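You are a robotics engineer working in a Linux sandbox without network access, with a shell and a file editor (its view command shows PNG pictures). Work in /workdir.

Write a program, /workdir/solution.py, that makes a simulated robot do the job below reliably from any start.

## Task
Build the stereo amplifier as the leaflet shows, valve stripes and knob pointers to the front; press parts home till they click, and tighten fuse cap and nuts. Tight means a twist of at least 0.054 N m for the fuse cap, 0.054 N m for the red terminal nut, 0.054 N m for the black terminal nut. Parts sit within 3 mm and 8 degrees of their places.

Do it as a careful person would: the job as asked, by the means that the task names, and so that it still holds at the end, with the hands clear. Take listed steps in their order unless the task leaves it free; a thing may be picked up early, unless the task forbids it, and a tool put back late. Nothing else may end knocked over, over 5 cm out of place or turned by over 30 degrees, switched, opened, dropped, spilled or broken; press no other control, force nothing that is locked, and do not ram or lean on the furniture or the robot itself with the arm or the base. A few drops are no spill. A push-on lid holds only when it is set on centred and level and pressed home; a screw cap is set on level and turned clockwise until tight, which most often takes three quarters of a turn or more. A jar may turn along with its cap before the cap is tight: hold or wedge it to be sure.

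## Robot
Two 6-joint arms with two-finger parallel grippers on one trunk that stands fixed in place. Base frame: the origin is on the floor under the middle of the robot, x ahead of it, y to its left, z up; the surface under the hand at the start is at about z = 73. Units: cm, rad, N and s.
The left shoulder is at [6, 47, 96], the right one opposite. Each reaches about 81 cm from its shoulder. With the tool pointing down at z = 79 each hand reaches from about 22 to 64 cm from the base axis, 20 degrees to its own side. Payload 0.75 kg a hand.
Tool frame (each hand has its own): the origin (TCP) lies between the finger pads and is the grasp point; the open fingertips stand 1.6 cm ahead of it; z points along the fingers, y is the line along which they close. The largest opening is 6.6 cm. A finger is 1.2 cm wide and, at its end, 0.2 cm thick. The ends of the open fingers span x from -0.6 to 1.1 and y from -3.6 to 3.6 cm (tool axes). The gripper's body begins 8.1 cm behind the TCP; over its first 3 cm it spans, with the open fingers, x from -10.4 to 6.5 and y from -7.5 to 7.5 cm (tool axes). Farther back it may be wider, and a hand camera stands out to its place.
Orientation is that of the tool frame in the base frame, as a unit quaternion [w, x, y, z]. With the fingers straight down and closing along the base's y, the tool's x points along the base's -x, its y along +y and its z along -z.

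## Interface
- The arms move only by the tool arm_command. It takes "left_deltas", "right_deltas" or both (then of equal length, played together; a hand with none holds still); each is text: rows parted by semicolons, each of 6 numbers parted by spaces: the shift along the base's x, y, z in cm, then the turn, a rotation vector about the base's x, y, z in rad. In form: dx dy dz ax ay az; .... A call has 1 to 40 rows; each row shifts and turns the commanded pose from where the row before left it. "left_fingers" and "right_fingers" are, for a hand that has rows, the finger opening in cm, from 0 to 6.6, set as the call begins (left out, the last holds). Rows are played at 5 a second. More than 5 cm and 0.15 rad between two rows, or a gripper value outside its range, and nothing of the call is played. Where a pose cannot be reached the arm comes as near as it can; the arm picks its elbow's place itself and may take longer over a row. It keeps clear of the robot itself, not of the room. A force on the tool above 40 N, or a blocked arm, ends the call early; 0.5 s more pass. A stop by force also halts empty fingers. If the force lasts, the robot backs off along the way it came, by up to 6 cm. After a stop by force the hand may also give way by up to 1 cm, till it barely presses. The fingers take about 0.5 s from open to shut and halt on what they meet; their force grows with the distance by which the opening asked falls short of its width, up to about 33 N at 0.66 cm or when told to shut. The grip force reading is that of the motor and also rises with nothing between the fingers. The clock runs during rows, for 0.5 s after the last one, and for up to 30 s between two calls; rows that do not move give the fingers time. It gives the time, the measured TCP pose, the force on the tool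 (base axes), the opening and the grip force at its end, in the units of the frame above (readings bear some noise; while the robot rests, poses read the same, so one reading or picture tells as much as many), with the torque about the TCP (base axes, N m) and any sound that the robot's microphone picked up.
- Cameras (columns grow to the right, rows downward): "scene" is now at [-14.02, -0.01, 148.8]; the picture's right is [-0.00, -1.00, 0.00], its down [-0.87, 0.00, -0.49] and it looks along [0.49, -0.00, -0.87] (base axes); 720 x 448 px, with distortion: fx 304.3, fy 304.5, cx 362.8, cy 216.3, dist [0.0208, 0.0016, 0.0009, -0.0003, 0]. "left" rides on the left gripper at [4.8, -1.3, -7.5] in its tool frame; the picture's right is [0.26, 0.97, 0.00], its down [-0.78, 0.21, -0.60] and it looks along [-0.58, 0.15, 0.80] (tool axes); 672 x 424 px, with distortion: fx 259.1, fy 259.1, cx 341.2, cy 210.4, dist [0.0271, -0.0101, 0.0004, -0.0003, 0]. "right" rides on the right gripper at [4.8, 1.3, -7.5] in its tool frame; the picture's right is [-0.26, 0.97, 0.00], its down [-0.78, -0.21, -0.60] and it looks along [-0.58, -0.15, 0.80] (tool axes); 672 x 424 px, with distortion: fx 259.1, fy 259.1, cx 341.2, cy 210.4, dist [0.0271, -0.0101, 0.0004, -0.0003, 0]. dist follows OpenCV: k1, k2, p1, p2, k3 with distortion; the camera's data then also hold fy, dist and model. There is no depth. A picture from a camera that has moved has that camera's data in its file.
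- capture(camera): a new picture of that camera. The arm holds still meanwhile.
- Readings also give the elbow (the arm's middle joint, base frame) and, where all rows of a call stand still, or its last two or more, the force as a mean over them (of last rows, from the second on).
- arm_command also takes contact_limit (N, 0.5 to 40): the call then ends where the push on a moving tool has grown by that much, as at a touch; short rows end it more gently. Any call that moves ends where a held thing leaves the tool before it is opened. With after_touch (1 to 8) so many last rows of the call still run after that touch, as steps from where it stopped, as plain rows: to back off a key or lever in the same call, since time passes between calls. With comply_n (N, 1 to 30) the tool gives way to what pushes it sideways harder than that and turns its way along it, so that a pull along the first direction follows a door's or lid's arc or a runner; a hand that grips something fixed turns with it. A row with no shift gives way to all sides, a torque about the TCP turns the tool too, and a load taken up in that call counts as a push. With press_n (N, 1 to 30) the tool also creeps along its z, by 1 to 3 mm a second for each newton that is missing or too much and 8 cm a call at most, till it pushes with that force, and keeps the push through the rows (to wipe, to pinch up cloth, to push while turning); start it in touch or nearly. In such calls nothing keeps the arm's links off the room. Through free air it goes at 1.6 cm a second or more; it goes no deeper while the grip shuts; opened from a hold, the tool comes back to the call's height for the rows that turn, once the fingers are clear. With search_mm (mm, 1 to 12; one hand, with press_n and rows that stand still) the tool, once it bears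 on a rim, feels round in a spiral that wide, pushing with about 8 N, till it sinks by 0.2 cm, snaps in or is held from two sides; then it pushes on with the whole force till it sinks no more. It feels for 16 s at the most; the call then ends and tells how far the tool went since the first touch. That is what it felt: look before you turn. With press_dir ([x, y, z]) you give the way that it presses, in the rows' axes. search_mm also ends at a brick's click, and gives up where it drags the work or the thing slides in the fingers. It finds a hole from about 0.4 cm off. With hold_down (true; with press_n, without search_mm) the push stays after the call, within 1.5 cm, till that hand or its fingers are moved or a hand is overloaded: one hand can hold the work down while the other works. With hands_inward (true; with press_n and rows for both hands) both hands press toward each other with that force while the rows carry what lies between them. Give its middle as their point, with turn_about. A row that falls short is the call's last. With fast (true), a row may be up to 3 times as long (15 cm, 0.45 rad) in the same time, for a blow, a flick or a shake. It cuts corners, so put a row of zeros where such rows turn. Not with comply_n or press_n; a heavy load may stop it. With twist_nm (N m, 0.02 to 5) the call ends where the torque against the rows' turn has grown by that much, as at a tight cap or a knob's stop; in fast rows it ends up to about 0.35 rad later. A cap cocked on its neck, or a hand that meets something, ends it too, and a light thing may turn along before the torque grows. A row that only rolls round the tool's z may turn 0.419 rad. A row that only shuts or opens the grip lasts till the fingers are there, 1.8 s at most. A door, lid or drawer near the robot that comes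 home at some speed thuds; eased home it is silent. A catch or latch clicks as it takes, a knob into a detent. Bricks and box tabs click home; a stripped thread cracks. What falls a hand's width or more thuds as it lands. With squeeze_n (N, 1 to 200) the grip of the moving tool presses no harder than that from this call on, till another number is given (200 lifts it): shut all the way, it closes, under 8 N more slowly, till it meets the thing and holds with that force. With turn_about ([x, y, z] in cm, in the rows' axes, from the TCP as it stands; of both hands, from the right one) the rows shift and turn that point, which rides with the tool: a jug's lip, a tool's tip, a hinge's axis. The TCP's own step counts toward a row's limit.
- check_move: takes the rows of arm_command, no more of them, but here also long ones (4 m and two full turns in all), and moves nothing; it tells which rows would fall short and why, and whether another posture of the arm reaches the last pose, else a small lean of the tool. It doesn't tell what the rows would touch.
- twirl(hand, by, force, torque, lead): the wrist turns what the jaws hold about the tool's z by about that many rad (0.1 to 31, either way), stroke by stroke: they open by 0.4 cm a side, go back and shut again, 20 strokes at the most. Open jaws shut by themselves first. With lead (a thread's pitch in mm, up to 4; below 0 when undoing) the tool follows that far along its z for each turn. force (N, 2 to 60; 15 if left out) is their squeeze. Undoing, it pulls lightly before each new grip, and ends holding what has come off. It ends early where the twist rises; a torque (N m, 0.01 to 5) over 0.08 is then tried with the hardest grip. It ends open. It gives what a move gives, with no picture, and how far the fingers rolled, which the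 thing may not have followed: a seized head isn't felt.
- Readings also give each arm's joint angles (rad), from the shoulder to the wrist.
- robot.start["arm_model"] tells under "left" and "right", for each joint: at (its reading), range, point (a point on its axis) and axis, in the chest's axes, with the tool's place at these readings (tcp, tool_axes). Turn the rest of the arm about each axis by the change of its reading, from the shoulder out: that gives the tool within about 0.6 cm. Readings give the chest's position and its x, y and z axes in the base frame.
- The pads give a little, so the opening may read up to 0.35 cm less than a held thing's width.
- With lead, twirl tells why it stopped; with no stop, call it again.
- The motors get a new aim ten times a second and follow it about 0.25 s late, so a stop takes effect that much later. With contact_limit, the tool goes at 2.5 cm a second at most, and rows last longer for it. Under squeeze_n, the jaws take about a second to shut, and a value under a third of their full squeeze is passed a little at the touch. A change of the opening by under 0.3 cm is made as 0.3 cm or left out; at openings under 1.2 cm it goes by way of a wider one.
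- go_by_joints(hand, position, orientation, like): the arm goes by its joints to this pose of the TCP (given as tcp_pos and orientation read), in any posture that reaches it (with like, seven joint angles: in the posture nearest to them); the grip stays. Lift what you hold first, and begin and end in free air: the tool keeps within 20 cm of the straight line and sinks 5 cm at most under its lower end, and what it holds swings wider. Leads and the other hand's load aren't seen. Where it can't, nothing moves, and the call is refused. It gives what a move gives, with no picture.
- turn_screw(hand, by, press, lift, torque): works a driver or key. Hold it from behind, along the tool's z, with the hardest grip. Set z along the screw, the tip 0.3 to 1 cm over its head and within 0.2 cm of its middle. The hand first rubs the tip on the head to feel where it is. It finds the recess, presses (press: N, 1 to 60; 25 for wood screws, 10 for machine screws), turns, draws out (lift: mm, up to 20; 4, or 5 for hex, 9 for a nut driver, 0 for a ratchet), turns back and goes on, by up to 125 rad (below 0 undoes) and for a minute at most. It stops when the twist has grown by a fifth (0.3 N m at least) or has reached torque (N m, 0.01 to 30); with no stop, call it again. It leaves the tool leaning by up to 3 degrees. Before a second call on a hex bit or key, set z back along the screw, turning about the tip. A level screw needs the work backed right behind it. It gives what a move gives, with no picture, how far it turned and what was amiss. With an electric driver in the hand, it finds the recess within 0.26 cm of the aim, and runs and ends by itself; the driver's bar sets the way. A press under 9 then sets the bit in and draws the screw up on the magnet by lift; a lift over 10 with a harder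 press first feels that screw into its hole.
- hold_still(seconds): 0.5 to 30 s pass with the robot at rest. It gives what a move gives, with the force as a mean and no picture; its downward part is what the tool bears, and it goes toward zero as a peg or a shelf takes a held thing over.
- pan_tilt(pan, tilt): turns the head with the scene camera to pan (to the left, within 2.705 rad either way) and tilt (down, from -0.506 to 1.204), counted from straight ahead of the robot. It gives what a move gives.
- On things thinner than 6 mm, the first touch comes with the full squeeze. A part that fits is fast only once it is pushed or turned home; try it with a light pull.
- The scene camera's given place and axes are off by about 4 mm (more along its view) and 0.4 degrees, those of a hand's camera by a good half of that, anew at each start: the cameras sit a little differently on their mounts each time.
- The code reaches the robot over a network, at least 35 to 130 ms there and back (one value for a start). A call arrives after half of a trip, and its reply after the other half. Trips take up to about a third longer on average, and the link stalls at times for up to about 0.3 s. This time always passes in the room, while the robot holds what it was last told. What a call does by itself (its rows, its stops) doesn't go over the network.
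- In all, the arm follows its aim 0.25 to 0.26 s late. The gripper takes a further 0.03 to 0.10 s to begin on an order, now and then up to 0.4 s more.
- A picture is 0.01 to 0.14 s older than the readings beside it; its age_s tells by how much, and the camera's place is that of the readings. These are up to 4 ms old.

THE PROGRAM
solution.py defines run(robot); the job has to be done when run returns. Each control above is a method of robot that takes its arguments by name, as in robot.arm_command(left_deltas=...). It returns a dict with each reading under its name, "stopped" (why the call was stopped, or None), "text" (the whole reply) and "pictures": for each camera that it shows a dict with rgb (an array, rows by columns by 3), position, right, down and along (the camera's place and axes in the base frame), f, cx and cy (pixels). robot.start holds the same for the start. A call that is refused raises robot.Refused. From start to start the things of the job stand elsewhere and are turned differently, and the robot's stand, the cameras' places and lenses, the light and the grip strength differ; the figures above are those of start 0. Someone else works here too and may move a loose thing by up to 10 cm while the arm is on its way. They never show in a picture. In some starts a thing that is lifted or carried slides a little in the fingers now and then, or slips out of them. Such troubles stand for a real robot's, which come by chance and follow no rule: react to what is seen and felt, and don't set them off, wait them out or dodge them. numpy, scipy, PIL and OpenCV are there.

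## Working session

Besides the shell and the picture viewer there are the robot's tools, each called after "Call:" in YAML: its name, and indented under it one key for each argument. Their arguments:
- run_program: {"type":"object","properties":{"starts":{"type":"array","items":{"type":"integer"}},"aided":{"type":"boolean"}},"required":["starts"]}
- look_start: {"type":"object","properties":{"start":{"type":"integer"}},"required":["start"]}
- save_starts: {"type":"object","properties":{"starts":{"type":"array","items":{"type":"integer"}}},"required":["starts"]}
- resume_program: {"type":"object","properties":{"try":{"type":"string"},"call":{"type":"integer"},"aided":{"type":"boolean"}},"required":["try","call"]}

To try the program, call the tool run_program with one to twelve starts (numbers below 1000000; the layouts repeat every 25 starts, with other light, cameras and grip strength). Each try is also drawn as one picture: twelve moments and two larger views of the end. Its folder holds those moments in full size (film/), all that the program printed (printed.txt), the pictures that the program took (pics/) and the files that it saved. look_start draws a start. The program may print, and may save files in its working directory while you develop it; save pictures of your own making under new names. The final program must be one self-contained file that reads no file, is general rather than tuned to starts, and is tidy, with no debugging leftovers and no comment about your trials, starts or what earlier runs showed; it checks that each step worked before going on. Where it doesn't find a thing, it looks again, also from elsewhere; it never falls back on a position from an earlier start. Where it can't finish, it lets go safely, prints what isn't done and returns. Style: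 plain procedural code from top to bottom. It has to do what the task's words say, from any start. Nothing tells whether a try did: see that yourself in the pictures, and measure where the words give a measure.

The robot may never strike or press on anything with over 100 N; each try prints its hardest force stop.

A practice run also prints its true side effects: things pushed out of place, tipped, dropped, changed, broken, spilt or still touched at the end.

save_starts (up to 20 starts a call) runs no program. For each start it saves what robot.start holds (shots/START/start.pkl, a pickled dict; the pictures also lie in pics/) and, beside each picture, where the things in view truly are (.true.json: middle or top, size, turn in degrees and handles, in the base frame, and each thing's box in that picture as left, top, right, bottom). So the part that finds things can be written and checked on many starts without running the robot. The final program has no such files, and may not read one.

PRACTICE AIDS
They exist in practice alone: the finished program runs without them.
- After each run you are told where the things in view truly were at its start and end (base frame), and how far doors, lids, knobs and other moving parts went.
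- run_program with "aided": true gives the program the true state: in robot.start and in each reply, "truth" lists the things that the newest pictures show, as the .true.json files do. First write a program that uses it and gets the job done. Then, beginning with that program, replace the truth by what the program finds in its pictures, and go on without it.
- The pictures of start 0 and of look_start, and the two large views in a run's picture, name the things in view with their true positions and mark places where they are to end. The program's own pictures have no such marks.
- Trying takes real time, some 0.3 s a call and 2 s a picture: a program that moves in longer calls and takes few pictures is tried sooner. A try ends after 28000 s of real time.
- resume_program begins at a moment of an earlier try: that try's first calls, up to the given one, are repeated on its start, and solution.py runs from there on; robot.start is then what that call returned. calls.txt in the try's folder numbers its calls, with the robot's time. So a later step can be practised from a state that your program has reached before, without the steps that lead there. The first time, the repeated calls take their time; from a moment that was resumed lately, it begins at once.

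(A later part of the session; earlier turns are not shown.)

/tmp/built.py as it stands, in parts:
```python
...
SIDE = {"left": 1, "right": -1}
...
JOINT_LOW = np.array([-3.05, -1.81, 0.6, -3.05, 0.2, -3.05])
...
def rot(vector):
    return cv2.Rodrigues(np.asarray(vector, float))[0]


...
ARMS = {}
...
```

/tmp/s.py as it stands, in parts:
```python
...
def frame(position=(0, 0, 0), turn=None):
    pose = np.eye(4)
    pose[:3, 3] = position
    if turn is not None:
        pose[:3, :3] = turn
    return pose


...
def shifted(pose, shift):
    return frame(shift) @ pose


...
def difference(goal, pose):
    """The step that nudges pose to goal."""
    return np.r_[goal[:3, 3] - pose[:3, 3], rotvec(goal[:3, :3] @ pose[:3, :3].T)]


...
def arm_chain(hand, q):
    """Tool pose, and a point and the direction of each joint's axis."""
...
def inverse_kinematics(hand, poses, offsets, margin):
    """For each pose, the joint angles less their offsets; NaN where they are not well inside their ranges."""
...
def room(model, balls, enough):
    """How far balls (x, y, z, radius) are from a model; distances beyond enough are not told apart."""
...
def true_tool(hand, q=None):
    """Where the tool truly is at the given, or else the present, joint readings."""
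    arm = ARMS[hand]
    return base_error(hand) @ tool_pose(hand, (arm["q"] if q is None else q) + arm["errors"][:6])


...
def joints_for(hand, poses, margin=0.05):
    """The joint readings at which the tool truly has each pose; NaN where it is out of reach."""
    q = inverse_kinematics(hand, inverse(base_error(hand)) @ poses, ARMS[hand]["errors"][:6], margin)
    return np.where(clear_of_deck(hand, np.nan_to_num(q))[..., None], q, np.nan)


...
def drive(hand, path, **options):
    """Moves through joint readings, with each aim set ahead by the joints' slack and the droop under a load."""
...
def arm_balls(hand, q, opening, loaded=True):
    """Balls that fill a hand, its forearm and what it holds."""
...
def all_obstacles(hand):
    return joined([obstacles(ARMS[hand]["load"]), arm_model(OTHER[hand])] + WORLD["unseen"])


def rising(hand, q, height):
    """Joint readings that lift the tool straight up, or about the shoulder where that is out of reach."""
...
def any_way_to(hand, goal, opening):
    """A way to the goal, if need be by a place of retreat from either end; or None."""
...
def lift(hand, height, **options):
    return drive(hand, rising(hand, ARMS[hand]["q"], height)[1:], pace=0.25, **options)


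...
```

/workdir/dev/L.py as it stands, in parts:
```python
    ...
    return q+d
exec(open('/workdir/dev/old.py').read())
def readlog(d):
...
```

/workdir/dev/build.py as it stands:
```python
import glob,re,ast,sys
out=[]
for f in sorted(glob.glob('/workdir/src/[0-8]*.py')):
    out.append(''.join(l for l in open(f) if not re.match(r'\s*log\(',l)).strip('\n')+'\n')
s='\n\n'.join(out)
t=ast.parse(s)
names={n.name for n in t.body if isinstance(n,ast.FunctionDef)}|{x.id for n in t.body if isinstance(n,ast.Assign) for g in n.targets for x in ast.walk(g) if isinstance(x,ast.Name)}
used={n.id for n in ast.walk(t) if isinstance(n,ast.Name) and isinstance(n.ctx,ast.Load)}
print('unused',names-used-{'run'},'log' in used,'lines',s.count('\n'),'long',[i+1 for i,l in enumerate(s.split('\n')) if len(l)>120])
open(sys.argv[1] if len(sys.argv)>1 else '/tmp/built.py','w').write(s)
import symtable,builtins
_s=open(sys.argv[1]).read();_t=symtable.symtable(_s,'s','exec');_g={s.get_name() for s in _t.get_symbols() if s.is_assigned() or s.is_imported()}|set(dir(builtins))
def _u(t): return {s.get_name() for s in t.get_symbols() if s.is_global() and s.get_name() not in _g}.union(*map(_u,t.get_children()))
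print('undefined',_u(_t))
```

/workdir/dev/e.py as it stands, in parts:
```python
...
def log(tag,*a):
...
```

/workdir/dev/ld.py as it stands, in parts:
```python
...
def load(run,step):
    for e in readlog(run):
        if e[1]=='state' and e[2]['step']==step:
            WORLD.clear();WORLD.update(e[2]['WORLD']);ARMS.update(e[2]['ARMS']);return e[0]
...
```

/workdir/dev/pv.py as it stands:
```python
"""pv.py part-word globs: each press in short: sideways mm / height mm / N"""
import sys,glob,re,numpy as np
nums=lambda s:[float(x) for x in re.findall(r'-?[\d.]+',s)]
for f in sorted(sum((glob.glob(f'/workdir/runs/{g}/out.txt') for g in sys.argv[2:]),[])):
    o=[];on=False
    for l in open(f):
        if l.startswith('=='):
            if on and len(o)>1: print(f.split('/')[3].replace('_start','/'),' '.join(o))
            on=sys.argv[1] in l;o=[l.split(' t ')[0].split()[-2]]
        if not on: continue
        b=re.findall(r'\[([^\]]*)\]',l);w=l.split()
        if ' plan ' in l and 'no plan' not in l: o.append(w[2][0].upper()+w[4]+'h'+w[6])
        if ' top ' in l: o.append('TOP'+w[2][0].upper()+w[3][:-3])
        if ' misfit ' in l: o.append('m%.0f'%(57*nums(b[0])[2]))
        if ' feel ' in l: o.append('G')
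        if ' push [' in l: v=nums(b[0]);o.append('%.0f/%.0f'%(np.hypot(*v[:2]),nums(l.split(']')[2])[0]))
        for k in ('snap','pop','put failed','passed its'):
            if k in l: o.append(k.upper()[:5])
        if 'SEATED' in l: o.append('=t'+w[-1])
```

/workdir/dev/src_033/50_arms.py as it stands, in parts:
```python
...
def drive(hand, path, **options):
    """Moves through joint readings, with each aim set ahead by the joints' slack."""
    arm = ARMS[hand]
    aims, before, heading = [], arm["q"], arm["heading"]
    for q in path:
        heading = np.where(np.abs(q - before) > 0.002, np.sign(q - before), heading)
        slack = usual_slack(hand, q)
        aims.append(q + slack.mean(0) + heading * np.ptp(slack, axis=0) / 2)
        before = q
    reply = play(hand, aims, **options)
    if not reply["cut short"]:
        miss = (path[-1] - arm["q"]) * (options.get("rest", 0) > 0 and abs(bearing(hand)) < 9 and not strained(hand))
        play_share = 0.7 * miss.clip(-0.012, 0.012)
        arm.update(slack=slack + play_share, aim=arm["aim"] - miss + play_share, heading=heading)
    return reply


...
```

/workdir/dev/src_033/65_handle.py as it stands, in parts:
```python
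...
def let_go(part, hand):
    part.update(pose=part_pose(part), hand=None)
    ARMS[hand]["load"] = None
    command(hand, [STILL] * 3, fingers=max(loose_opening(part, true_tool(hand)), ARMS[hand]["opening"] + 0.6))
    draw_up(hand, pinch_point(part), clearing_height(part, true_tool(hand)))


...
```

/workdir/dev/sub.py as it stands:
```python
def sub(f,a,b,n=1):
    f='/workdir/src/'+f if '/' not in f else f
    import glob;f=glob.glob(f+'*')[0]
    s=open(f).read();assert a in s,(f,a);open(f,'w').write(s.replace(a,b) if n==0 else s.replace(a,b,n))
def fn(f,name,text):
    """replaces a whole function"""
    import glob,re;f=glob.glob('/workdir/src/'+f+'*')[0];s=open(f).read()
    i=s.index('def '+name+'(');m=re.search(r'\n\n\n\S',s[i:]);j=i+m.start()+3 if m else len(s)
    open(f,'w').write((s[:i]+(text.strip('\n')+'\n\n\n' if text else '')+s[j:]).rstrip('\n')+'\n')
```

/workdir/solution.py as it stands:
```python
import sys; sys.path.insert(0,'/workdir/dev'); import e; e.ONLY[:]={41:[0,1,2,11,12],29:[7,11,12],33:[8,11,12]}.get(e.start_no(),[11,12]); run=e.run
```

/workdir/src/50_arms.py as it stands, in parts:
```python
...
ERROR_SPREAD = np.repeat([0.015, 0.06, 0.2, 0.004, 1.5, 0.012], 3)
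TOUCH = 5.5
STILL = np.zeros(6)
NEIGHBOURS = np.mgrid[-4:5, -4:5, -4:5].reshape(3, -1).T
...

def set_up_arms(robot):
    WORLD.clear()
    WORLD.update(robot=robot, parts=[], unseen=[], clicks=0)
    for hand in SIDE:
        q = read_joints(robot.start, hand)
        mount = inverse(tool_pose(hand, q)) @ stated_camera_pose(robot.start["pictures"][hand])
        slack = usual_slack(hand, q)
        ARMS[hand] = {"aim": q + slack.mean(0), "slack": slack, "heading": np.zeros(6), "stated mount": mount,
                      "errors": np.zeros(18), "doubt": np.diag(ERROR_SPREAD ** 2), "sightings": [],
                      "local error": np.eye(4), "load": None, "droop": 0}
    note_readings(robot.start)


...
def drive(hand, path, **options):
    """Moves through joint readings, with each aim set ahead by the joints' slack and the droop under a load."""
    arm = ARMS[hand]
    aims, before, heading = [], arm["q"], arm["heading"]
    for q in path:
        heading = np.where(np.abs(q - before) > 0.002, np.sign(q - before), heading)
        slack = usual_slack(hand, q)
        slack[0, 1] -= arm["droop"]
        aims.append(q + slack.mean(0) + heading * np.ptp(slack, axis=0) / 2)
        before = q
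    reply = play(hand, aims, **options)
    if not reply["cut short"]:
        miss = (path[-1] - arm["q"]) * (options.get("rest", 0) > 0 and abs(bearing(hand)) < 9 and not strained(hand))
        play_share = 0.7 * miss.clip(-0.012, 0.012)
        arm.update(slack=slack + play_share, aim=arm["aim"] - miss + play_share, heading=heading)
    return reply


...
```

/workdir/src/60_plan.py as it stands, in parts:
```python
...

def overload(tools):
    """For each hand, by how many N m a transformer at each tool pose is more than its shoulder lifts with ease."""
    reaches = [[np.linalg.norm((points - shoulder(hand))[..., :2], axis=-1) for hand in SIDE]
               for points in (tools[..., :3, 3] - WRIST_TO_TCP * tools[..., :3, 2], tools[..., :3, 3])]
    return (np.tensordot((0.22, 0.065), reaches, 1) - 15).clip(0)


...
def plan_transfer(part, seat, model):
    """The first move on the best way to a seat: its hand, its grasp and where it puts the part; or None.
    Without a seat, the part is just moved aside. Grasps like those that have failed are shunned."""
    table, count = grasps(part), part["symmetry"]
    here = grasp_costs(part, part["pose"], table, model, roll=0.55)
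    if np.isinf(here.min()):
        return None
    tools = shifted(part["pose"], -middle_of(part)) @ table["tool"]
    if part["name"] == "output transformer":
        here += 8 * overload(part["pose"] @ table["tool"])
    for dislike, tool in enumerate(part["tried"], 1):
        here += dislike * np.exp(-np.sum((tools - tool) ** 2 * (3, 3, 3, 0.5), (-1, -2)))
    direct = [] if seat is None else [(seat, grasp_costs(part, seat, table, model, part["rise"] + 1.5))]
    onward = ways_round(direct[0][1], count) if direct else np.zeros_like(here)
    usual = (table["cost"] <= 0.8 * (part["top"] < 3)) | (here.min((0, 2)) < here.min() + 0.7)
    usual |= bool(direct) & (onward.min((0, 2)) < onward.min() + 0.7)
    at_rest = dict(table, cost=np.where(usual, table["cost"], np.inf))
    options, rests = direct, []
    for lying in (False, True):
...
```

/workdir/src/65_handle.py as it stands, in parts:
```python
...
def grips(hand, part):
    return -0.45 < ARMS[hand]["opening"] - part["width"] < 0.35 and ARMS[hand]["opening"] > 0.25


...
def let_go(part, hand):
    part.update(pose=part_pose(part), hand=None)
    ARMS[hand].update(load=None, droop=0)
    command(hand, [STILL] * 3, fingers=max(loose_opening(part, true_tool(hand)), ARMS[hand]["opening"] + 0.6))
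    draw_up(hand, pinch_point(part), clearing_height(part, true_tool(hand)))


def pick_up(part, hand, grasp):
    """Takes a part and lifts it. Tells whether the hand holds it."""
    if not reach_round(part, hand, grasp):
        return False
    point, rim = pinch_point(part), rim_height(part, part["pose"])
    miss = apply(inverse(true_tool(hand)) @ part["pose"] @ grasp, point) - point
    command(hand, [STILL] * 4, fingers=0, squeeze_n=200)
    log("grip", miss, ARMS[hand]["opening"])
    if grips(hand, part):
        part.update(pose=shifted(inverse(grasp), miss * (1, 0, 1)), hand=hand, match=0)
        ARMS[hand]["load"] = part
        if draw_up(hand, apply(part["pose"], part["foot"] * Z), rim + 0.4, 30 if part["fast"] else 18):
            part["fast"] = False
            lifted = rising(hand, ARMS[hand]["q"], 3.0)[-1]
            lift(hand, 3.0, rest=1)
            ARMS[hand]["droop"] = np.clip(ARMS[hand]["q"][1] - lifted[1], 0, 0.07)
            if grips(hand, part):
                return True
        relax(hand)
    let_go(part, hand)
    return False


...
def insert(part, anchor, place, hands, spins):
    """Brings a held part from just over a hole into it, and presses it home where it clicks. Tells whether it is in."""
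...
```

```bash
cd /workdir && cat > /tmp/ed.py <<'EOF'
import sys; sys.path.insert(0,'/workdir/dev')
from sub import *
sub('50',', "droop": 0}','}')
sub('50',"""with each aim set ahead by the joints' slack and the droop under a load.""","with each aim set ahead by the joints' slack.")
sub('50','''        slack[0, 1] -= arm["droop"]\n''','')
sub('65','ARMS[hand].update(load=None, droop=0)','ARMS[hand]["load"] = None')
sub('65','''            lifted = rising(hand, ARMS[hand]["q"], 3.0)[-1]\n''','')
sub('65','''            ARMS[hand]["droop"] = np.clip(ARMS[hand]["q"][1] - lifted[1], 0, 0.07)\n''','')
sub('65','''        ARMS[hand]["load"] = part
''','''        ARMS[hand]["load"] = part
        if burden(part, ARMS[hand]["q"]) > HEAVIEST and not rim:
            return True
''')
sub('65','Takes a part and lifts it. Tells','Takes a part, and lifts it if the shoulder can. Tells')
fn('60','overload','')
sub('60','''    if part["name"] == "output transformer":
        here += 8 * overload(part["pose"] @ table["tool"])
''','''    for costs, hand in zip(here, SIDE):
        costs += 3 * np.fmax(burden(part, joints_for(hand, part["pose"] @ table["tool"])) - HEAVIEST, 0)
''')
sub('50','''TOUCH = 5.5
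''','''# The push, in N, that is taken for a touch, and the greatest burden, in N m, that a shoulder is asked to lift.
TOUCH = 5.5
HEAVIEST = 15.2
''')
sub('50','''def set_up_arms(''','''def burden(part, q):
    """The torque on the shoulder of an arm that holds a part. It only matters with a transformer."""
    _, lean, bend, roll, nod, _ = np.moveaxis(q, -1, 0)
    torque = (2 * np.cos(lean) + 10 * np.sin(lean) + (6.87 + 2.24 * np.cos(nod)) * np.sin(lean + bend)
              + 2.24 * np.sin(nod) * np.cos(roll) * np.cos(lean + bend))
    return torque * bool(part and part["name"] == "output transformer")


def set_up_arms(''')
fn('52','travel','''
def draw_in(hand):
    """Brings in a load that is too far out for the shoulder to lift: the elbow raises it, the arm swings
    to where there is room, and the wrist tucks it under. Tells whether that was done."""
    arm = ARMS[hand]
    tool, points, axes = arm_chain(hand, arm["q"])
    bend = np.clip(arm["q"][2] - JOINT_LOW[2] - 0.01, 0, 0.15)
    wrist = points[2] + rot(-bend * axes[2]) @ (points[3] - points[2])
    poses = [frame(wrist, rot(angle * axes[2])) @ shifted(tool, -points[3]) for angle in np.arange(0, 1.3, 0.05)]
    tucks = inverse_kinematics(hand, np.array(poses), 0, -0.01)
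    tucks = tucks[np.minimum.accumulate(burden(arm["load"], tucks) > HEAVIEST - 0.5)]
    if not len(tucks):
        return False
    model = all_obstacles(hand)
    swings = np.outer(np.linspace(-0.4, 0.4, 17), np.eye(6)[0])
    paths = [np.vstack([np.linspace(tucks[0], tucks[0] + swing, 10), tucks + swing]) for swing in swings]
    spare = room(model, np.array([[arm_balls(hand, q, arm["opening"]) for q in path] for path in paths]), 2).min(2)
    best = np.argmax(spare.min(1) + spare.mean(1) - np.abs(swings[:, 0]))
    log("tuck", swings[best, 0], spare[best].min(), burden(arm["load"], arm["q"]), burden(arm["load"], tucks[-1]), len(tucks))
    return spare[best].min() > -0.3 and not drive(hand, paths[best][[0, 9, -1]], pace=0.35, rest=1)["stopped"]


def travel(hand, goal, fingers=None):
    """Takes the arm to the given joint readings. Tells whether it got there."""
    arm = ARMS[hand]
    if np.isnan(goal[0]) or (burden(arm["load"], arm["q"]) > HEAVIEST and not draw_in(hand)):
        return False
    if np.abs(goal - arm["q"]).max() > 0.3:
        arm["local error"] = np.eye(4)
    for _ in range(3):
        path = any_way_to(hand, goal, max(arm["opening"], fingers or 0))
        if not path:
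            return False
        pace = 0.35 if burden(arm["load"], arm["q"]) > HEAVIEST - 1.2 else 1
        if drive(hand, path, fingers=fingers, pace=pace, rest=2)["stopped"]:
            lift(hand, 3.0)
            if arm["load"] and not grips(hand, arm["load"]):
                return False
        if np.linalg.norm(difference(true_tool(hand, goal), true_tool(hand)) * np.repeat([1, 12], 3)) < 2:
            return True
    return False
''')
EOF
python /tmp/ed.py; python dev/build.py /tmp/sol.py; grep -n "def log\|def hook" -A50 dev/e.py | head -90
```

```text
unused set() False lines 2369 long []
undefined set()
6:def log(tag,*a):
7-    R=WORLD['robot']
8-    if tag in ('inspect','held','before'):
9-        part,pose,views=a[:3];d=difference(pose,part_pose(part))
10-        R.note('fit',dict(tag=tag,name=part['name'],pose=pose,guess=part_pose(part),views=[v['n'] for v in views],match=a[3],index=[p is part for p in WORLD['parts']].index(True)))
11-        print(' ',R.n,tag,[v['n'] for v in views],f1([v['match'] for v in views],2),'d',f1(d[:3]*10),f1(np.degrees(d[3:]),0),f1(a[3:],2),*([where(part,pose),truth_line(dict(part,pose=pose))] if tag=='inspect' else []))
12-    elif tag in ('sink','push','hover','feel'):
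13-        h,p,goal,f=a;T=true_tool(h)
14-        print('   ',R.n,tag,f1((apply(T,p)-apply(goal,p))*10),f1(np.degrees(difference(T,goal)[3:])),'%.0f'%f,'F',f1(ARMS[h]['force'],0))
15-    elif tag=='stroke':
16-        h,p,goal,r,k=a;T=true_tool(h)
17-        print('   ',R.n,tag,k,f1((apply(T,p)-apply(goal,p))*10),'tq',r[h+'_torque'],'F',f1(ARMS[h]['force'],0),ARMS[h]['opening'])
18-    elif tag=='candidate': print('      cand',a[0]['name'],where(a[0],a[1]),f1(a[2:],2))
19-    elif tag=='search':
20-        R.note('survey',[v['n'] for v in a[0]]);names=[n for n,_ in STEPS]
21-        for p in WORLD['parts']: names.remove(p['name'])
22-        print(' ',R.n,'SEARCH',len(a[0]),'views reach',a[1],'missing',names)
23-    elif tag=='plan': m=a[0];print(' ',R.n,'plan',m['hand'],'pitch %.0f'%pitch_of(m['grasp']),'h %.1f'%apply(m['grasp'],FINGERTIP)[2],'w',m['width'],'to '+f1(apply(inverse(WORLD['bench']),m['place'][:3,3])))
24-    elif tag=='seated': print(' ',R.n,'SEATED',a[0]['fast'],f1(a[1]*(10,10,57.3)),truth_line(a[0]))
25-    else: print(' ',R.n,tag,*[f1(x,2) if isinstance(x,np.ndarray) else '%.2f'%x if isinstance(x,float) else x for x in a])
26-L.log=log
27-def yaw_of(pose): return np.degrees(wrap(np.arctan2(pose[1,0],pose[0,0])-np.pi/2))
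28-def where(part,pose): return f1(apply(inverse(WORLD['bench']),middle_of(part,pose)))+' t%.0f'%np.degrees(np.arccos(np.clip(pose[2,2],-1,1)))+(' y%.0f'%yaw_of(pose) if part['symmetry']<=2 else '')
29-def truth_line(part):
30-    R=WORLD['robot'];c=[x for x in R.truth or [] if x['name']==part['name']]
31-    if not c: return ''
32-    b=WORLD['bench'][:3,3];o=min([np.array(v) for v in ((38.4,10,79.2),(48.4,0,79.2),(53.4,0,79.2))],key=lambda v:np.linalg.norm(v-b))
33-    t=min(c,key=lambda x:np.linalg.norm(x['centre']-o-middle_of(part)+b));return f"TRUE {f1(t['centre']-o)} yaw {t['yaw']} tilt {t['tilt']}"
34-_carry=L.carry_out
35-def carry(name,seat):
36-    R=WORLD['robot'];print('==',name,seat[1],R.n,'t',R.t,'cpu %.0f'%time.process_time())
37-    if ONLY and STEPS.index((name,seat)) not in ONLY: return True
38-    R.note('state',dict(WORLD={k:v for k,v in WORLD.items() if k!='robot'},ARMS=ARMS,step=STEPS.index((name,seat))))
39-    try:
40-        if not _carry(name,seat): print('  STEP FAILED')
41-    except Exception:
42-        traceback.print_exc(file=sys.stdout)
43-        for h in SIDE:
44-            if ARMS[h]['load']: let_go(ARMS[h]['load'],h)
45-    return not os.path.exists('/workdir/STOP')
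46-L.carry_out=carry
47-ONLY=[]
48-def run(robot):
49-    sys.stdout=open('out.txt','w',1);R=Rec(robot);L.run(R);print('END',R.n,'t',R.t,'cpu %.0f'%time.process_time())
```

```bash
cd /workdir && echo "import sys; sys.path.insert(0,'/workdir/dev'); import e; e.ONLY[:]=[7,8]; run=e.run" > solution.py
```

```text
(no output)
```

Call:
run_program:
  starts: [29,33,54,58,83,38]
  aided: true

```text
start 29: the program ran to its end; ended at 531 s after 298 calls; force stops 0; side effects: none; picture: runs/036_start29/film.png
truly, at the start (base frame, cm): cartridge fuse middle [55.7, -35.5, 75.6], turned -90.0 degrees; output valve middle [55.7, 39.0, 78.9], turned -115.0 degrees; rectifier valve middle [55.7, 24.0, 79.4], turned -70.0 degrees; output valve middle [55.7, 31.5, 78.9], turned -55.0 degrees; small driver valve middle [55.7, -23.0, 77.3], turned -75.0 degrees; valve shield middle [34.8, -9.9, 75.4], turned -137.0 degrees; smoothing capacitor middle [35.4, 4.4, 75.5], turned 72.0 degrees; output transformer middle [46.5, 44.5, 76.6], turned 90.0 degrees; pointer knob middle [36.6, 32.0, 75.0], turned 175.0 degrees; small driver valve middle [55.7, -29.5, 77.3], turned -120.0 degrees; valve shield middle [35.2, -19.5, 75.4], turned -57.0 degrees; smoothing capacitor middle [44.9, 22.1, 75.5], turned -69.0 degrees; output transformer middle [64.4, -40.7, 76.3], turned 0.0 degrees; pointer knob middle [37.7, 25.5, 75.0], turned -145.0 degrees; red terminal nut middle [51.4, -34.0, 74.8], turned 66.0 degrees; black terminal nut middle [34.1, -48.0, 73.8], turned 135.0 degrees
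truly, at the end (base frame, cm): cartridge fuse middle [55.7, -35.5, 75.6], turned -90.0 degrees; output valve middle [55.7, 39.0, 78.9], turned -115.0 degrees; rectifier valve middle [55.7, 24.0, 79.4], turned -70.0 degrees; output valve middle [55.7, 31.5, 78.9], turned -55.0 degrees; small driver valve middle [55.7, -23.0, 77.3], turned -75.0 degrees; valve shield middle [34.8, -9.9, 75.4], turned -137.0 degrees; smoothing capacitor middle [35.4, 4.4, 75.5], turned 72.0 degrees; output transformer middle [55.4, 13.3, 82.5], turned 91.0 degrees; pointer knob middle [36.6, 32.0, 75.0], turned 175.0 degrees; small driver valve middle [55.7, -29.5, 77.3], turned -120.0 degrees; valve shield middle [35.2, -19.5, 75.4], turned -57.0 degrees; smoothing capacitor middle [44.9, 22.1, 75.5], turned -69.0 degrees; output transformer middle [55.4, -13.3, 82.5], turned -90.0 degrees; pointer knob middle [37.7, 25.5, 75.0], turned -145.0 degrees; red terminal nut middle [51.4, -34.0, 74.8], turned 66.0 degrees; black terminal nut middle [34.1, -48.0, 73.8], turned 135.0 degrees

start 33: the program ran to its end; ended at 554 s after 293 calls; force stops 0; side effects: none; picture: runs/036_start33/film.png
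truly, at the start (base frame, cm): cartridge fuse middle [55.7, -35.5, 75.6], turned -90.0 degrees; output valve middle [55.7, 39.0, 78.9], turned -115.0 degrees; rectifier valve middle [55.7, 24.0, 79.4], turned -70.0 degrees; output valve middle [55.7, 31.5, 78.9], turned -55.0 degrees; small driver valve middle [55.7, -23.0, 77.3], turned -75.0 degrees; valve shield middle [45.6, -21.8, 75.4], turned -164.0 degrees; smoothing capacitor middle [45.4, 32.0, 75.5], turned -95.0 degrees; output transformer middle [64.2, 36.9, 76.3], turned 0.0 degrees; pointer knob middle [37.7, 33.5, 75.0], turned -50.0 degrees; small driver valve middle [55.7, -29.5, 77.3], turned -120.0 degrees; valve shield middle [47.0, -27.9, 75.4], turned -116.0 degrees; smoothing capacitor middle [34.9, 7.1, 75.5], turned -39.0 degrees; output transformer middle [27.2, -21.9, 76.2], turned -180.0 degrees; pointer knob middle [37.4, 26.6, 75.0], turned 178.0 degrees; red terminal nut middle [52.5, -35.3, 74.8], turned 122.0 degrees; black terminal nut middle [55.8, -46.9, 73.8], turned 29.0 degrees
truly, at the end (base frame, cm): cartridge fuse middle [55.7, -35.5, 75.6], turned -90.0 degrees; output valve middle [55.7, 39.0, 78.9], turned -115.0 degrees; rectifier valve middle [55.7, 24.0, 79.4], turned -70.0 degrees; output valve middle [55.7, 31.5, 78.9], turned -55.0 degrees; small driver valve middle [55.7, -23.0, 77.3], turned -75.0 degrees; valve shield middle [45.6, -21.8, 75.4], turned -164.0 degrees; smoothing capacitor middle [45.4, 32.0, 75.5], turned -95.0 degrees; output transformer middle [55.4, 13.3, 82.5], turned 90.0 degrees; pointer knob middle [37.7, 33.5, 75.0], turned -50.0 degrees; small driver valve middle [55.7, -29.5, 77.3], turned -120.0 degrees; valve shield middle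 [47.0, -27.9, 75.4], turned -116.0 degrees; smoothing capacitor middle [34.9, 7.1, 75.5], turned -39.0 degrees; output transformer middle [55.4, -13.3, 82.5], turned -90.0 degrees; pointer knob middle [37.4, 26.6, 75.0], turned 178.0 degrees; red terminal nut middle [52.5, -35.3, 74.8], turned 122.0 degrees; black terminal nut middle [55.8, -46.9, 73.8], turned 29.0 degrees

start 54: the program ran to its end; ended at 564 s after 299 calls; force stops 0; side effects: none; picture: runs/036_start54/film.png
truly, at the start (base frame, cm): cartridge fuse middle [55.7, -35.5, 75.6], turned -90.0 degrees; output valve middle [55.7, 39.0, 78.9], turned -115.0 degrees; rectifier valve middle [55.7, 24.0, 79.4], turned -70.0 degrees; output valve middle [55.7, 31.5, 78.9], turned -55.0 degrees; small driver valve middle [55.7, -23.0, 77.3], turned -75.0 degrees; valve shield middle [34.8, -9.9, 75.4], turned -137.0 degrees; smoothing capacitor middle [35.4, 4.4, 75.5], turned 72.0 degrees; output transformer middle [46.5, 44.5, 76.6], turned 90.0 degrees; pointer knob middle [36.6, 32.0, 75.0], turned 175.0 degrees; small driver valve middle [55.7, -29.5, 77.3], turned -120.0 degrees; valve shield middle [35.2, -19.5, 75.4], turned -57.0 degrees; smoothing capacitor middle [44.9, 22.1, 75.5], turned -69.0 degrees; output transformer middle [64.4, -40.7, 76.3], turned 0.0 degrees; pointer knob middle [37.7, 25.5, 75.0], turned -145.0 degrees; red terminal nut middle [51.4, -34.0, 74.8], turned 66.0 degrees; black terminal nut middle [34.0, -48.1, 73.8], turned 135.0 degrees
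truly, at the end (base frame, cm): cartridge fuse middle [55.7, -35.5, 75.6], turned -90.0 degrees; output valve middle [55.7, 39.0, 78.9], turned -115.0 degrees; rectifier valve middle [55.7, 24.0, 79.4], turned -70.0 degrees; output valve middle [55.7, 31.5, 78.9], turned -55.0 degrees; small driver valve middle [55.7, -23.0, 77.3], turned -75.0 degrees; valve shield middle [34.8, -9.9, 75.4], turned -137.0 degrees; smoothing capacitor middle [35.4, 4.4, 75.5], turned 72.0 degrees; output transformer middle [55.4, 13.3, 82.5], turned 91.0 degrees; pointer knob middle [36.6, 32.0, 75.0], turned 175.0 degrees; small driver valve middle [55.7, -29.5, 77.3], turned -120.0 degrees; valve shield middle [35.2, -19.5, 75.4], turned -57.0 degrees; smoothing capacitor middle [44.9, 22.1, 75.5], turned -69.0 degrees; output transformer middle [55.4, -13.3, 82.5], turned -90.0 degrees; pointer knob middle [37.7, 25.5, 75.0], turned -145.0 degrees; red terminal nut middle [51.4, -34.0, 74.8], turned 66.0 degrees; black terminal nut middle [34.0, -48.1, 73.8], turned 135.0 degrees

start 58: the program ran to its end; ended at 570 s after 315 calls; force stops 0; side effects: none; picture: runs/036_start58/film.png
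truly, at the start (base frame, cm): cartridge fuse middle [55.7, -35.5, 75.6], turned -90.0 degrees; output valve middle [55.7, 39.0, 78.9], turned -115.0 degrees; rectifier valve middle [55.7, 24.0, 79.4], turned -70.0 degrees; output valve middle [55.7, 31.5, 78.9], turned -55.0 degrees; small driver valve middle [55.7, -23.0, 77.3], turned -75.0 degrees; valve shield middle [45.6, -21.8, 75.4], turned -164.0 degrees; smoothing capacitor middle [45.4, 32.0, 75.5], turned -95.0 degrees; output transformer middle [64.2, 37.0, 76.3], turned 0.0 degrees; pointer knob middle [37.7, 33.5, 75.0], turned -50.0 degrees; small driver valve middle [55.7, -29.5, 77.3], turned -120.0 degrees; valve shield middle [47.0, -27.9, 75.4], turned -116.0 degrees; smoothing capacitor middle [34.9, 7.1, 75.5], turned -39.0 degrees; output transformer middle [27.2, -21.9, 76.2], turned -180.0 degrees; pointer knob middle [37.4, 26.6, 75.0], turned 178.0 degrees; red terminal nut middle [52.5, -35.3, 74.8], turned 122.0 degrees; black terminal nut middle [55.8, -46.9, 73.8], turned 29.0 degrees
truly, at the end (base frame, cm): cartridge fuse middle [55.7, -35.5, 75.6], turned -90.0 degrees; output valve middle [55.7, 39.0, 78.9], turned -115.0 degrees; rectifier valve middle [55.7, 24.0, 79.4], turned -70.0 degrees; output valve middle [55.7, 31.5, 78.9], turned -55.0 degrees; small driver valve middle [55.7, -23.0, 77.3], turned -75.0 degrees; valve shield middle [45.6, -21.8, 75.4], turned -164.0 degrees; smoothing capacitor middle [45.4, 32.0, 75.5], turned -95.0 degrees; output transformer middle [55.4, 13.3, 82.5], turned 90.0 degrees; pointer knob middle [37.7, 33.5, 75.0], turned -50.0 degrees; small driver valve middle [55.7, -29.5, 77.3], turned -120.0 degrees; valve shield middle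 [47.0, -27.9, 75.4], turned -116.0 degrees; smoothing capacitor middle [34.9, 7.1, 75.5], turned -39.0 degrees; output transformer middle [55.4, -13.3, 82.5], turned -91.0 degrees; pointer knob middle [37.4, 26.6, 75.0], turned 178.0 degrees; red terminal nut middle [52.5, -35.3, 74.8], turned 122.0 degrees; black terminal nut middle [55.8, -46.9, 73.8], turned 29.0 degrees

start 83: the program ran to its end; ended at 589 s after 298 calls; force stops 0; side effects: none; picture: runs/036_start83/film.png
truly, at the start (base frame, cm): cartridge fuse middle [55.7, -35.5, 75.6], turned -90.0 degrees; output valve middle [55.7, 39.0, 78.9], turned -115.0 degrees; rectifier valve middle [55.7, 24.0, 79.4], turned -70.0 degrees; output valve middle [55.7, 31.5, 78.9], turned -55.0 degrees; small driver valve middle [55.7, -23.0, 77.3], turned -75.0 degrees; valve shield middle [45.6, -21.8, 75.4], turned -164.0 degrees; smoothing capacitor middle [45.4, 32.0, 75.5], turned -95.0 degrees; output transformer middle [64.2, 36.9, 76.3], turned 0.0 degrees; pointer knob middle [37.7, 33.5, 75.0], turned -50.0 degrees; small driver valve middle [55.7, -29.5, 77.3], turned -120.0 degrees; valve shield middle [47.0, -27.9, 75.4], turned -116.0 degrees; smoothing capacitor middle [34.9, 7.1, 75.5], turned -39.0 degrees; output transformer middle [27.2, -21.9, 76.2], turned -180.0 degrees; pointer knob middle [37.4, 26.6, 75.0], turned 178.0 degrees; red terminal nut middle [52.5, -35.3, 74.8], turned 122.0 degrees; black terminal nut middle [55.8, -46.9, 73.8], turned 29.0 degrees
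truly, at the end (base frame, cm): cartridge fuse middle [55.7, -35.5, 75.6], turned -90.0 degrees; output valve middle [55.7, 39.0, 78.9], turned -115.0 degrees; rectifier valve middle [55.7, 24.0, 79.4], turned -70.0 degrees; output valve middle [55.7, 31.5, 78.9], turned -55.0 degrees; small driver valve middle [55.7, -23.0, 77.3], turned -75.0 degrees; valve shield middle [45.6, -21.8, 75.4], turned -164.0 degrees; smoothing capacitor middle [45.4, 32.0, 75.5], turned -95.0 degrees; output transformer middle [55.4, 13.3, 82.5], turned 90.0 degrees; pointer knob middle [37.7, 33.5, 75.0], turned -50.0 degrees; small driver valve middle [55.7, -29.5, 77.3], turned -120.0 degrees; valve shield middle [47.0, -27.9, 75.4], turned -116.0 degrees; smoothing capacitor middle [34.9, 7.1, 75.5], turned -39.0 degrees; output transformer middle [55.4, -13.3, 82.5], turned -90.0 degrees; pointer knob middle [37.4, 26.6, 75.0], turned 178.0 degrees; red terminal nut middle [52.5, -35.3, 74.8], turned 122.0 degrees; black terminal nut middle [55.8, -46.9, 73.8], turned 29.0 degrees

start 38: the program ran to its end; ended at 405 s after 212 calls; force stops 0; side effects: none; picture: runs/036_start38/film.png
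truly, at the start (base frame, cm): cartridge fuse middle [55.7, -35.5, 75.6], turned -90.0 degrees; output valve middle [55.7, 39.0, 78.9], turned -115.0 degrees; rectifier valve middle [55.7, 24.0, 79.4], turned -70.0 degrees; output valve middle [55.7, 31.5, 78.9], turned -55.0 degrees; small driver valve middle [55.7, -23.0, 77.3], turned -75.0 degrees; valve shield middle [48.2, -21.9, 75.4], turned -47.0 degrees; smoothing capacitor middle [44.5, 30.5, 75.5], turned 62.0 degrees; output transformer middle [45.1, 42.2, 76.9], turned -170.0 degrees; pointer knob middle [37.7, 33.5, 75.0], turned -50.0 degrees; small driver valve middle [55.7, -29.5, 77.3], turned -120.0 degrees; valve shield middle [51.4, -27.9, 75.4], turned 0.0 degrees; smoothing capacitor middle [35.9, 16.3, 75.5], turned -91.0 degrees; output transformer middle [48.4, -45.9, 76.2], turned -89.0 degrees; pointer knob middle [37.7, 25.5, 75.0], turned -145.0 degrees; red terminal nut middle [34.1, -28.3, 74.8], turned 35.0 degrees; black terminal nut middle [26.1, -33.8, 73.8], turned -129.0 degrees
truly, at the end (base frame, cm): cartridge fuse middle [55.7, -35.5, 75.6], turned -90.0 degrees; output valve middle [55.7, 39.0, 78.9], turned -115.0 degrees; rectifier valve middle [55.7, 24.0, 79.4], turned -70.0 degrees; output valve middle [55.7, 31.5, 78.9], turned -55.0 degrees; small driver valve middle [55.7, -23.0, 77.3], turned -75.0 degrees; valve shield middle [48.2, -21.9, 75.4], turned -47.0 degrees; smoothing capacitor middle [44.5, 30.6, 75.5], turned 62.0 degrees; output transformer middle [55.4, 13.3, 82.5], turned 90.0 degrees; pointer knob middle [37.7, 33.5, 75.0], turned -50.0 degrees; small driver valve middle [55.7, -29.5, 77.3], turned -120.0 degrees; valve shield middle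 [51.4, -27.9, 75.4], turned 0.0 degrees; smoothing capacitor middle [35.9, 16.3, 75.5], turned -91.0 degrees; output transformer middle [55.4, -13.3, 82.5], turned -90.0 degrees; pointer knob middle [37.7, 25.5, 75.0], turned -145.0 degrees; red terminal nut middle [34.1, -28.3, 74.8], turned 35.0 degrees; black terminal nut middle [26.1, -33.8, 73.8], turned -129.0 degrees
```

```bash
cd /workdir; grep -H -E "tuck|plan|failed|MOVED|stopped" runs/036_*/out.txt | sed 's/runs\/036_//; s/\/out.txt//' | cut -c1-150; python dev/pv.py small '035_*' | cut -c1-200 | head -30
```

```text
start29:  91 plan right pitch 135 h 3.2 w 5.12 to [-11.2 -32.9 -2.6]
start29:  104 tuck 0.00 2.00 16.00 14.72 26
start29:  126 plan right pitch -45 h 2.2 w 5.12 to [7.0 -13.3 1.3]
start29:  195 plan left pitch 115 h 3.0 w 5.12 to [-7.2 39.5 -2.6]
start29:  234 plan left pitch -45 h 2.2 w 5.12 to [7.0 13.3 1.3]
start33:  93 plan right pitch 115 h 3.0 w 5.12 to [-7.2 -39.9 -2.6]
start33:  132 plan right pitch -45 h 2.2 w 5.12 to [7.0 -13.3 1.3]
start33:  196 plan left pitch 0 h 2.5 w 5.08 to [-15.8 37.1 -2.6]
start33:  207 tuck -0.20 2.00 16.24 14.99 15
start33:  231 plan left pitch -45 h 2.2 w 5.12 to [7.0 13.3 1.3]
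start38:  94 plan right pitch -60 h 2.3 w 5.12 to [7.0 -13.3 1.3]
start38:  154 plan left pitch -25 h 2.1 w 5.12 to [7.0 13.3 1.3]
start54:  95 plan right pitch 135 h 3.2 w 5.12 to [-11.2 -32.9 -2.6]
start54:  109 tuck 0.00 2.00 16.02 14.73 26
start54:  134 plan right pitch -45 h 2.2 w 5.12 to [7.0 -13.3 1.3]
start54:  199 plan left pitch 115 h 3.0 w 5.12 to [-7.2 39.5 -2.6]
start54:  236 plan left pitch -45 h 2.2 w 5.12 to [7.0 13.3 1.3]
start58:  97 plan right pitch 115 h 3.0 w 5.12 to [-7.2 -39.9 -2.6]
start58:  138 plan right pitch -45 h 2.2 w 5.12 to [7.0 -13.3 1.3]
start58:  208 plan left pitch 0 h 2.5 w 5.08 to [-15.8 37.1 -2.6]
start58:  223 tuck -0.20 2.00 16.24 14.99 15
start58:  247 plan left pitch -45 h 2.2 w 5.12 to [7.0 13.3 1.3]
start83:  94 plan right pitch 115 h 3.0 w 5.12 to [-7.2 -39.9 -2.6]
start83:  131 plan right pitch -45 h 2.2 w 5.12 to [7.0 -13.3 1.3]
start83:  197 plan left pitch 0 h 2.5 w 5.08 to [-15.8 37.1 -2.6]
start83:  211 tuck -0.20 2.00 16.19 14.87 16
start83:  234 plan left pitch -45 h 2.2 w 5.12 to [7.0 13.3 1.3]
035/29 5.3 R-35h2.2 0/7 2/13 m2 1/11 SNAP 4/15 m5 TOPL-15 1/12 2/19 =t1
035/29 -5.3 R-15h2.1 0/9 m1 0/12 2/15 SNAP 3/19 m5 TOPR-15 2/13 1/20 =t1
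035/33 5.3 R-35h2.2 1/8 4/15 m6 2/12 SNAP 2/17 m5 =t4
035/33 -5.3 R-15h2.1 2/15 2/17 m2 0/12 m0 0/8 SNAP 0/13 m1 =t1
035/41 5.3 R-35h2.2 0/7 m1 1/7 4/14 m6 1/8 m2 1/11 m3 0/10 SNAP 3/20 m7 TOPL0 3/16 1/19 =t0
035/41 -5.3 R-15h2.1 0/10 m1 1/11 1/16 SNAP 1/21 m2 =t1
035/42 5.3 R-35h2.2 3/12 1/15 m1 0/11 SNAP 1/14 m2 =t2
035/42 -5.3 R-15h2.1 0/11 m1 1/14 SNAP 1/13 m3 =t3
035/57 5.3 R-35h2.2 0/9 1/11 m2 2/11 2/18 SNAP 3/20 m6 TOPL-15 1/9 1/19 =t0
035/57 -5.3 R-25h2.1 0/8 0/11 m1 0/9 0/11 m1 0/13 SNAP 2/15 m2 =t2
035/62 5.3 R-35h2.2 1/9 4/15 m7 2/11 SNAP 3/17 m7 TOPL-25 4/11 3/18 =t1
035/62 -5.3 R-25h2.1 1/9 m0 1/14 SNAP 1/15 m1 =t2
```

```bash
cd /workdir && cp -r src dev/src_037 && python dev/build.py /workdir/solution.py && cp solution.py dev/sol_037.py && wc solution.py && head -30 solution.py && grep -n "log(\|open(\|truth" solution.py | head
```

```text
unused set() False lines 2369 long []
undefined set()
  2369  14948 118570 solution.py
import contextlib
import itertools
import math

import cv2
import numpy as np
from scipy import ndimage
from scipy.spatial.transform import Rotation


# ---------------------------------------------------------------------------
# Frames and arm kinematics. A pose is a 4 x 4 matrix; lengths are in cm.
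# ---------------------------------------------------------------------------

X, Y, Z = np.eye(3)
SIDE = {"left": 1, "right": -1}
OTHER = {"left": "right", "right": "left"}
UPPER_ARM = np.array([5.955, 0.0, 30.0])
FOREARM = 30.0
WRIST_TO_TCP = 20.0
FLANGE_TO_TOOL = np.array([[0.0, 0, 1], [0, 1, 0], [-1, 0, 0]])
DOWN = np.diag([-1.0, 1, -1])
SPINS = np.radians(np.arange(0, 360, 15))
JOINT_LOW = np.array([-3.05, -1.81, 0.6, -3.05, 0.2, -3.05])
JOINT_HIGH = np.array([3.05, 1.22, 3.10, 3.05, 2.19, 3.05])


def unit(v):
    return v / (np.linalg.norm(v, axis=-1, keepdims=True) + 1e-12)

1089:    red, green, blue = np.moveaxis(np.log(np.maximum(rgb, 0) + 12), -1, 0)
```

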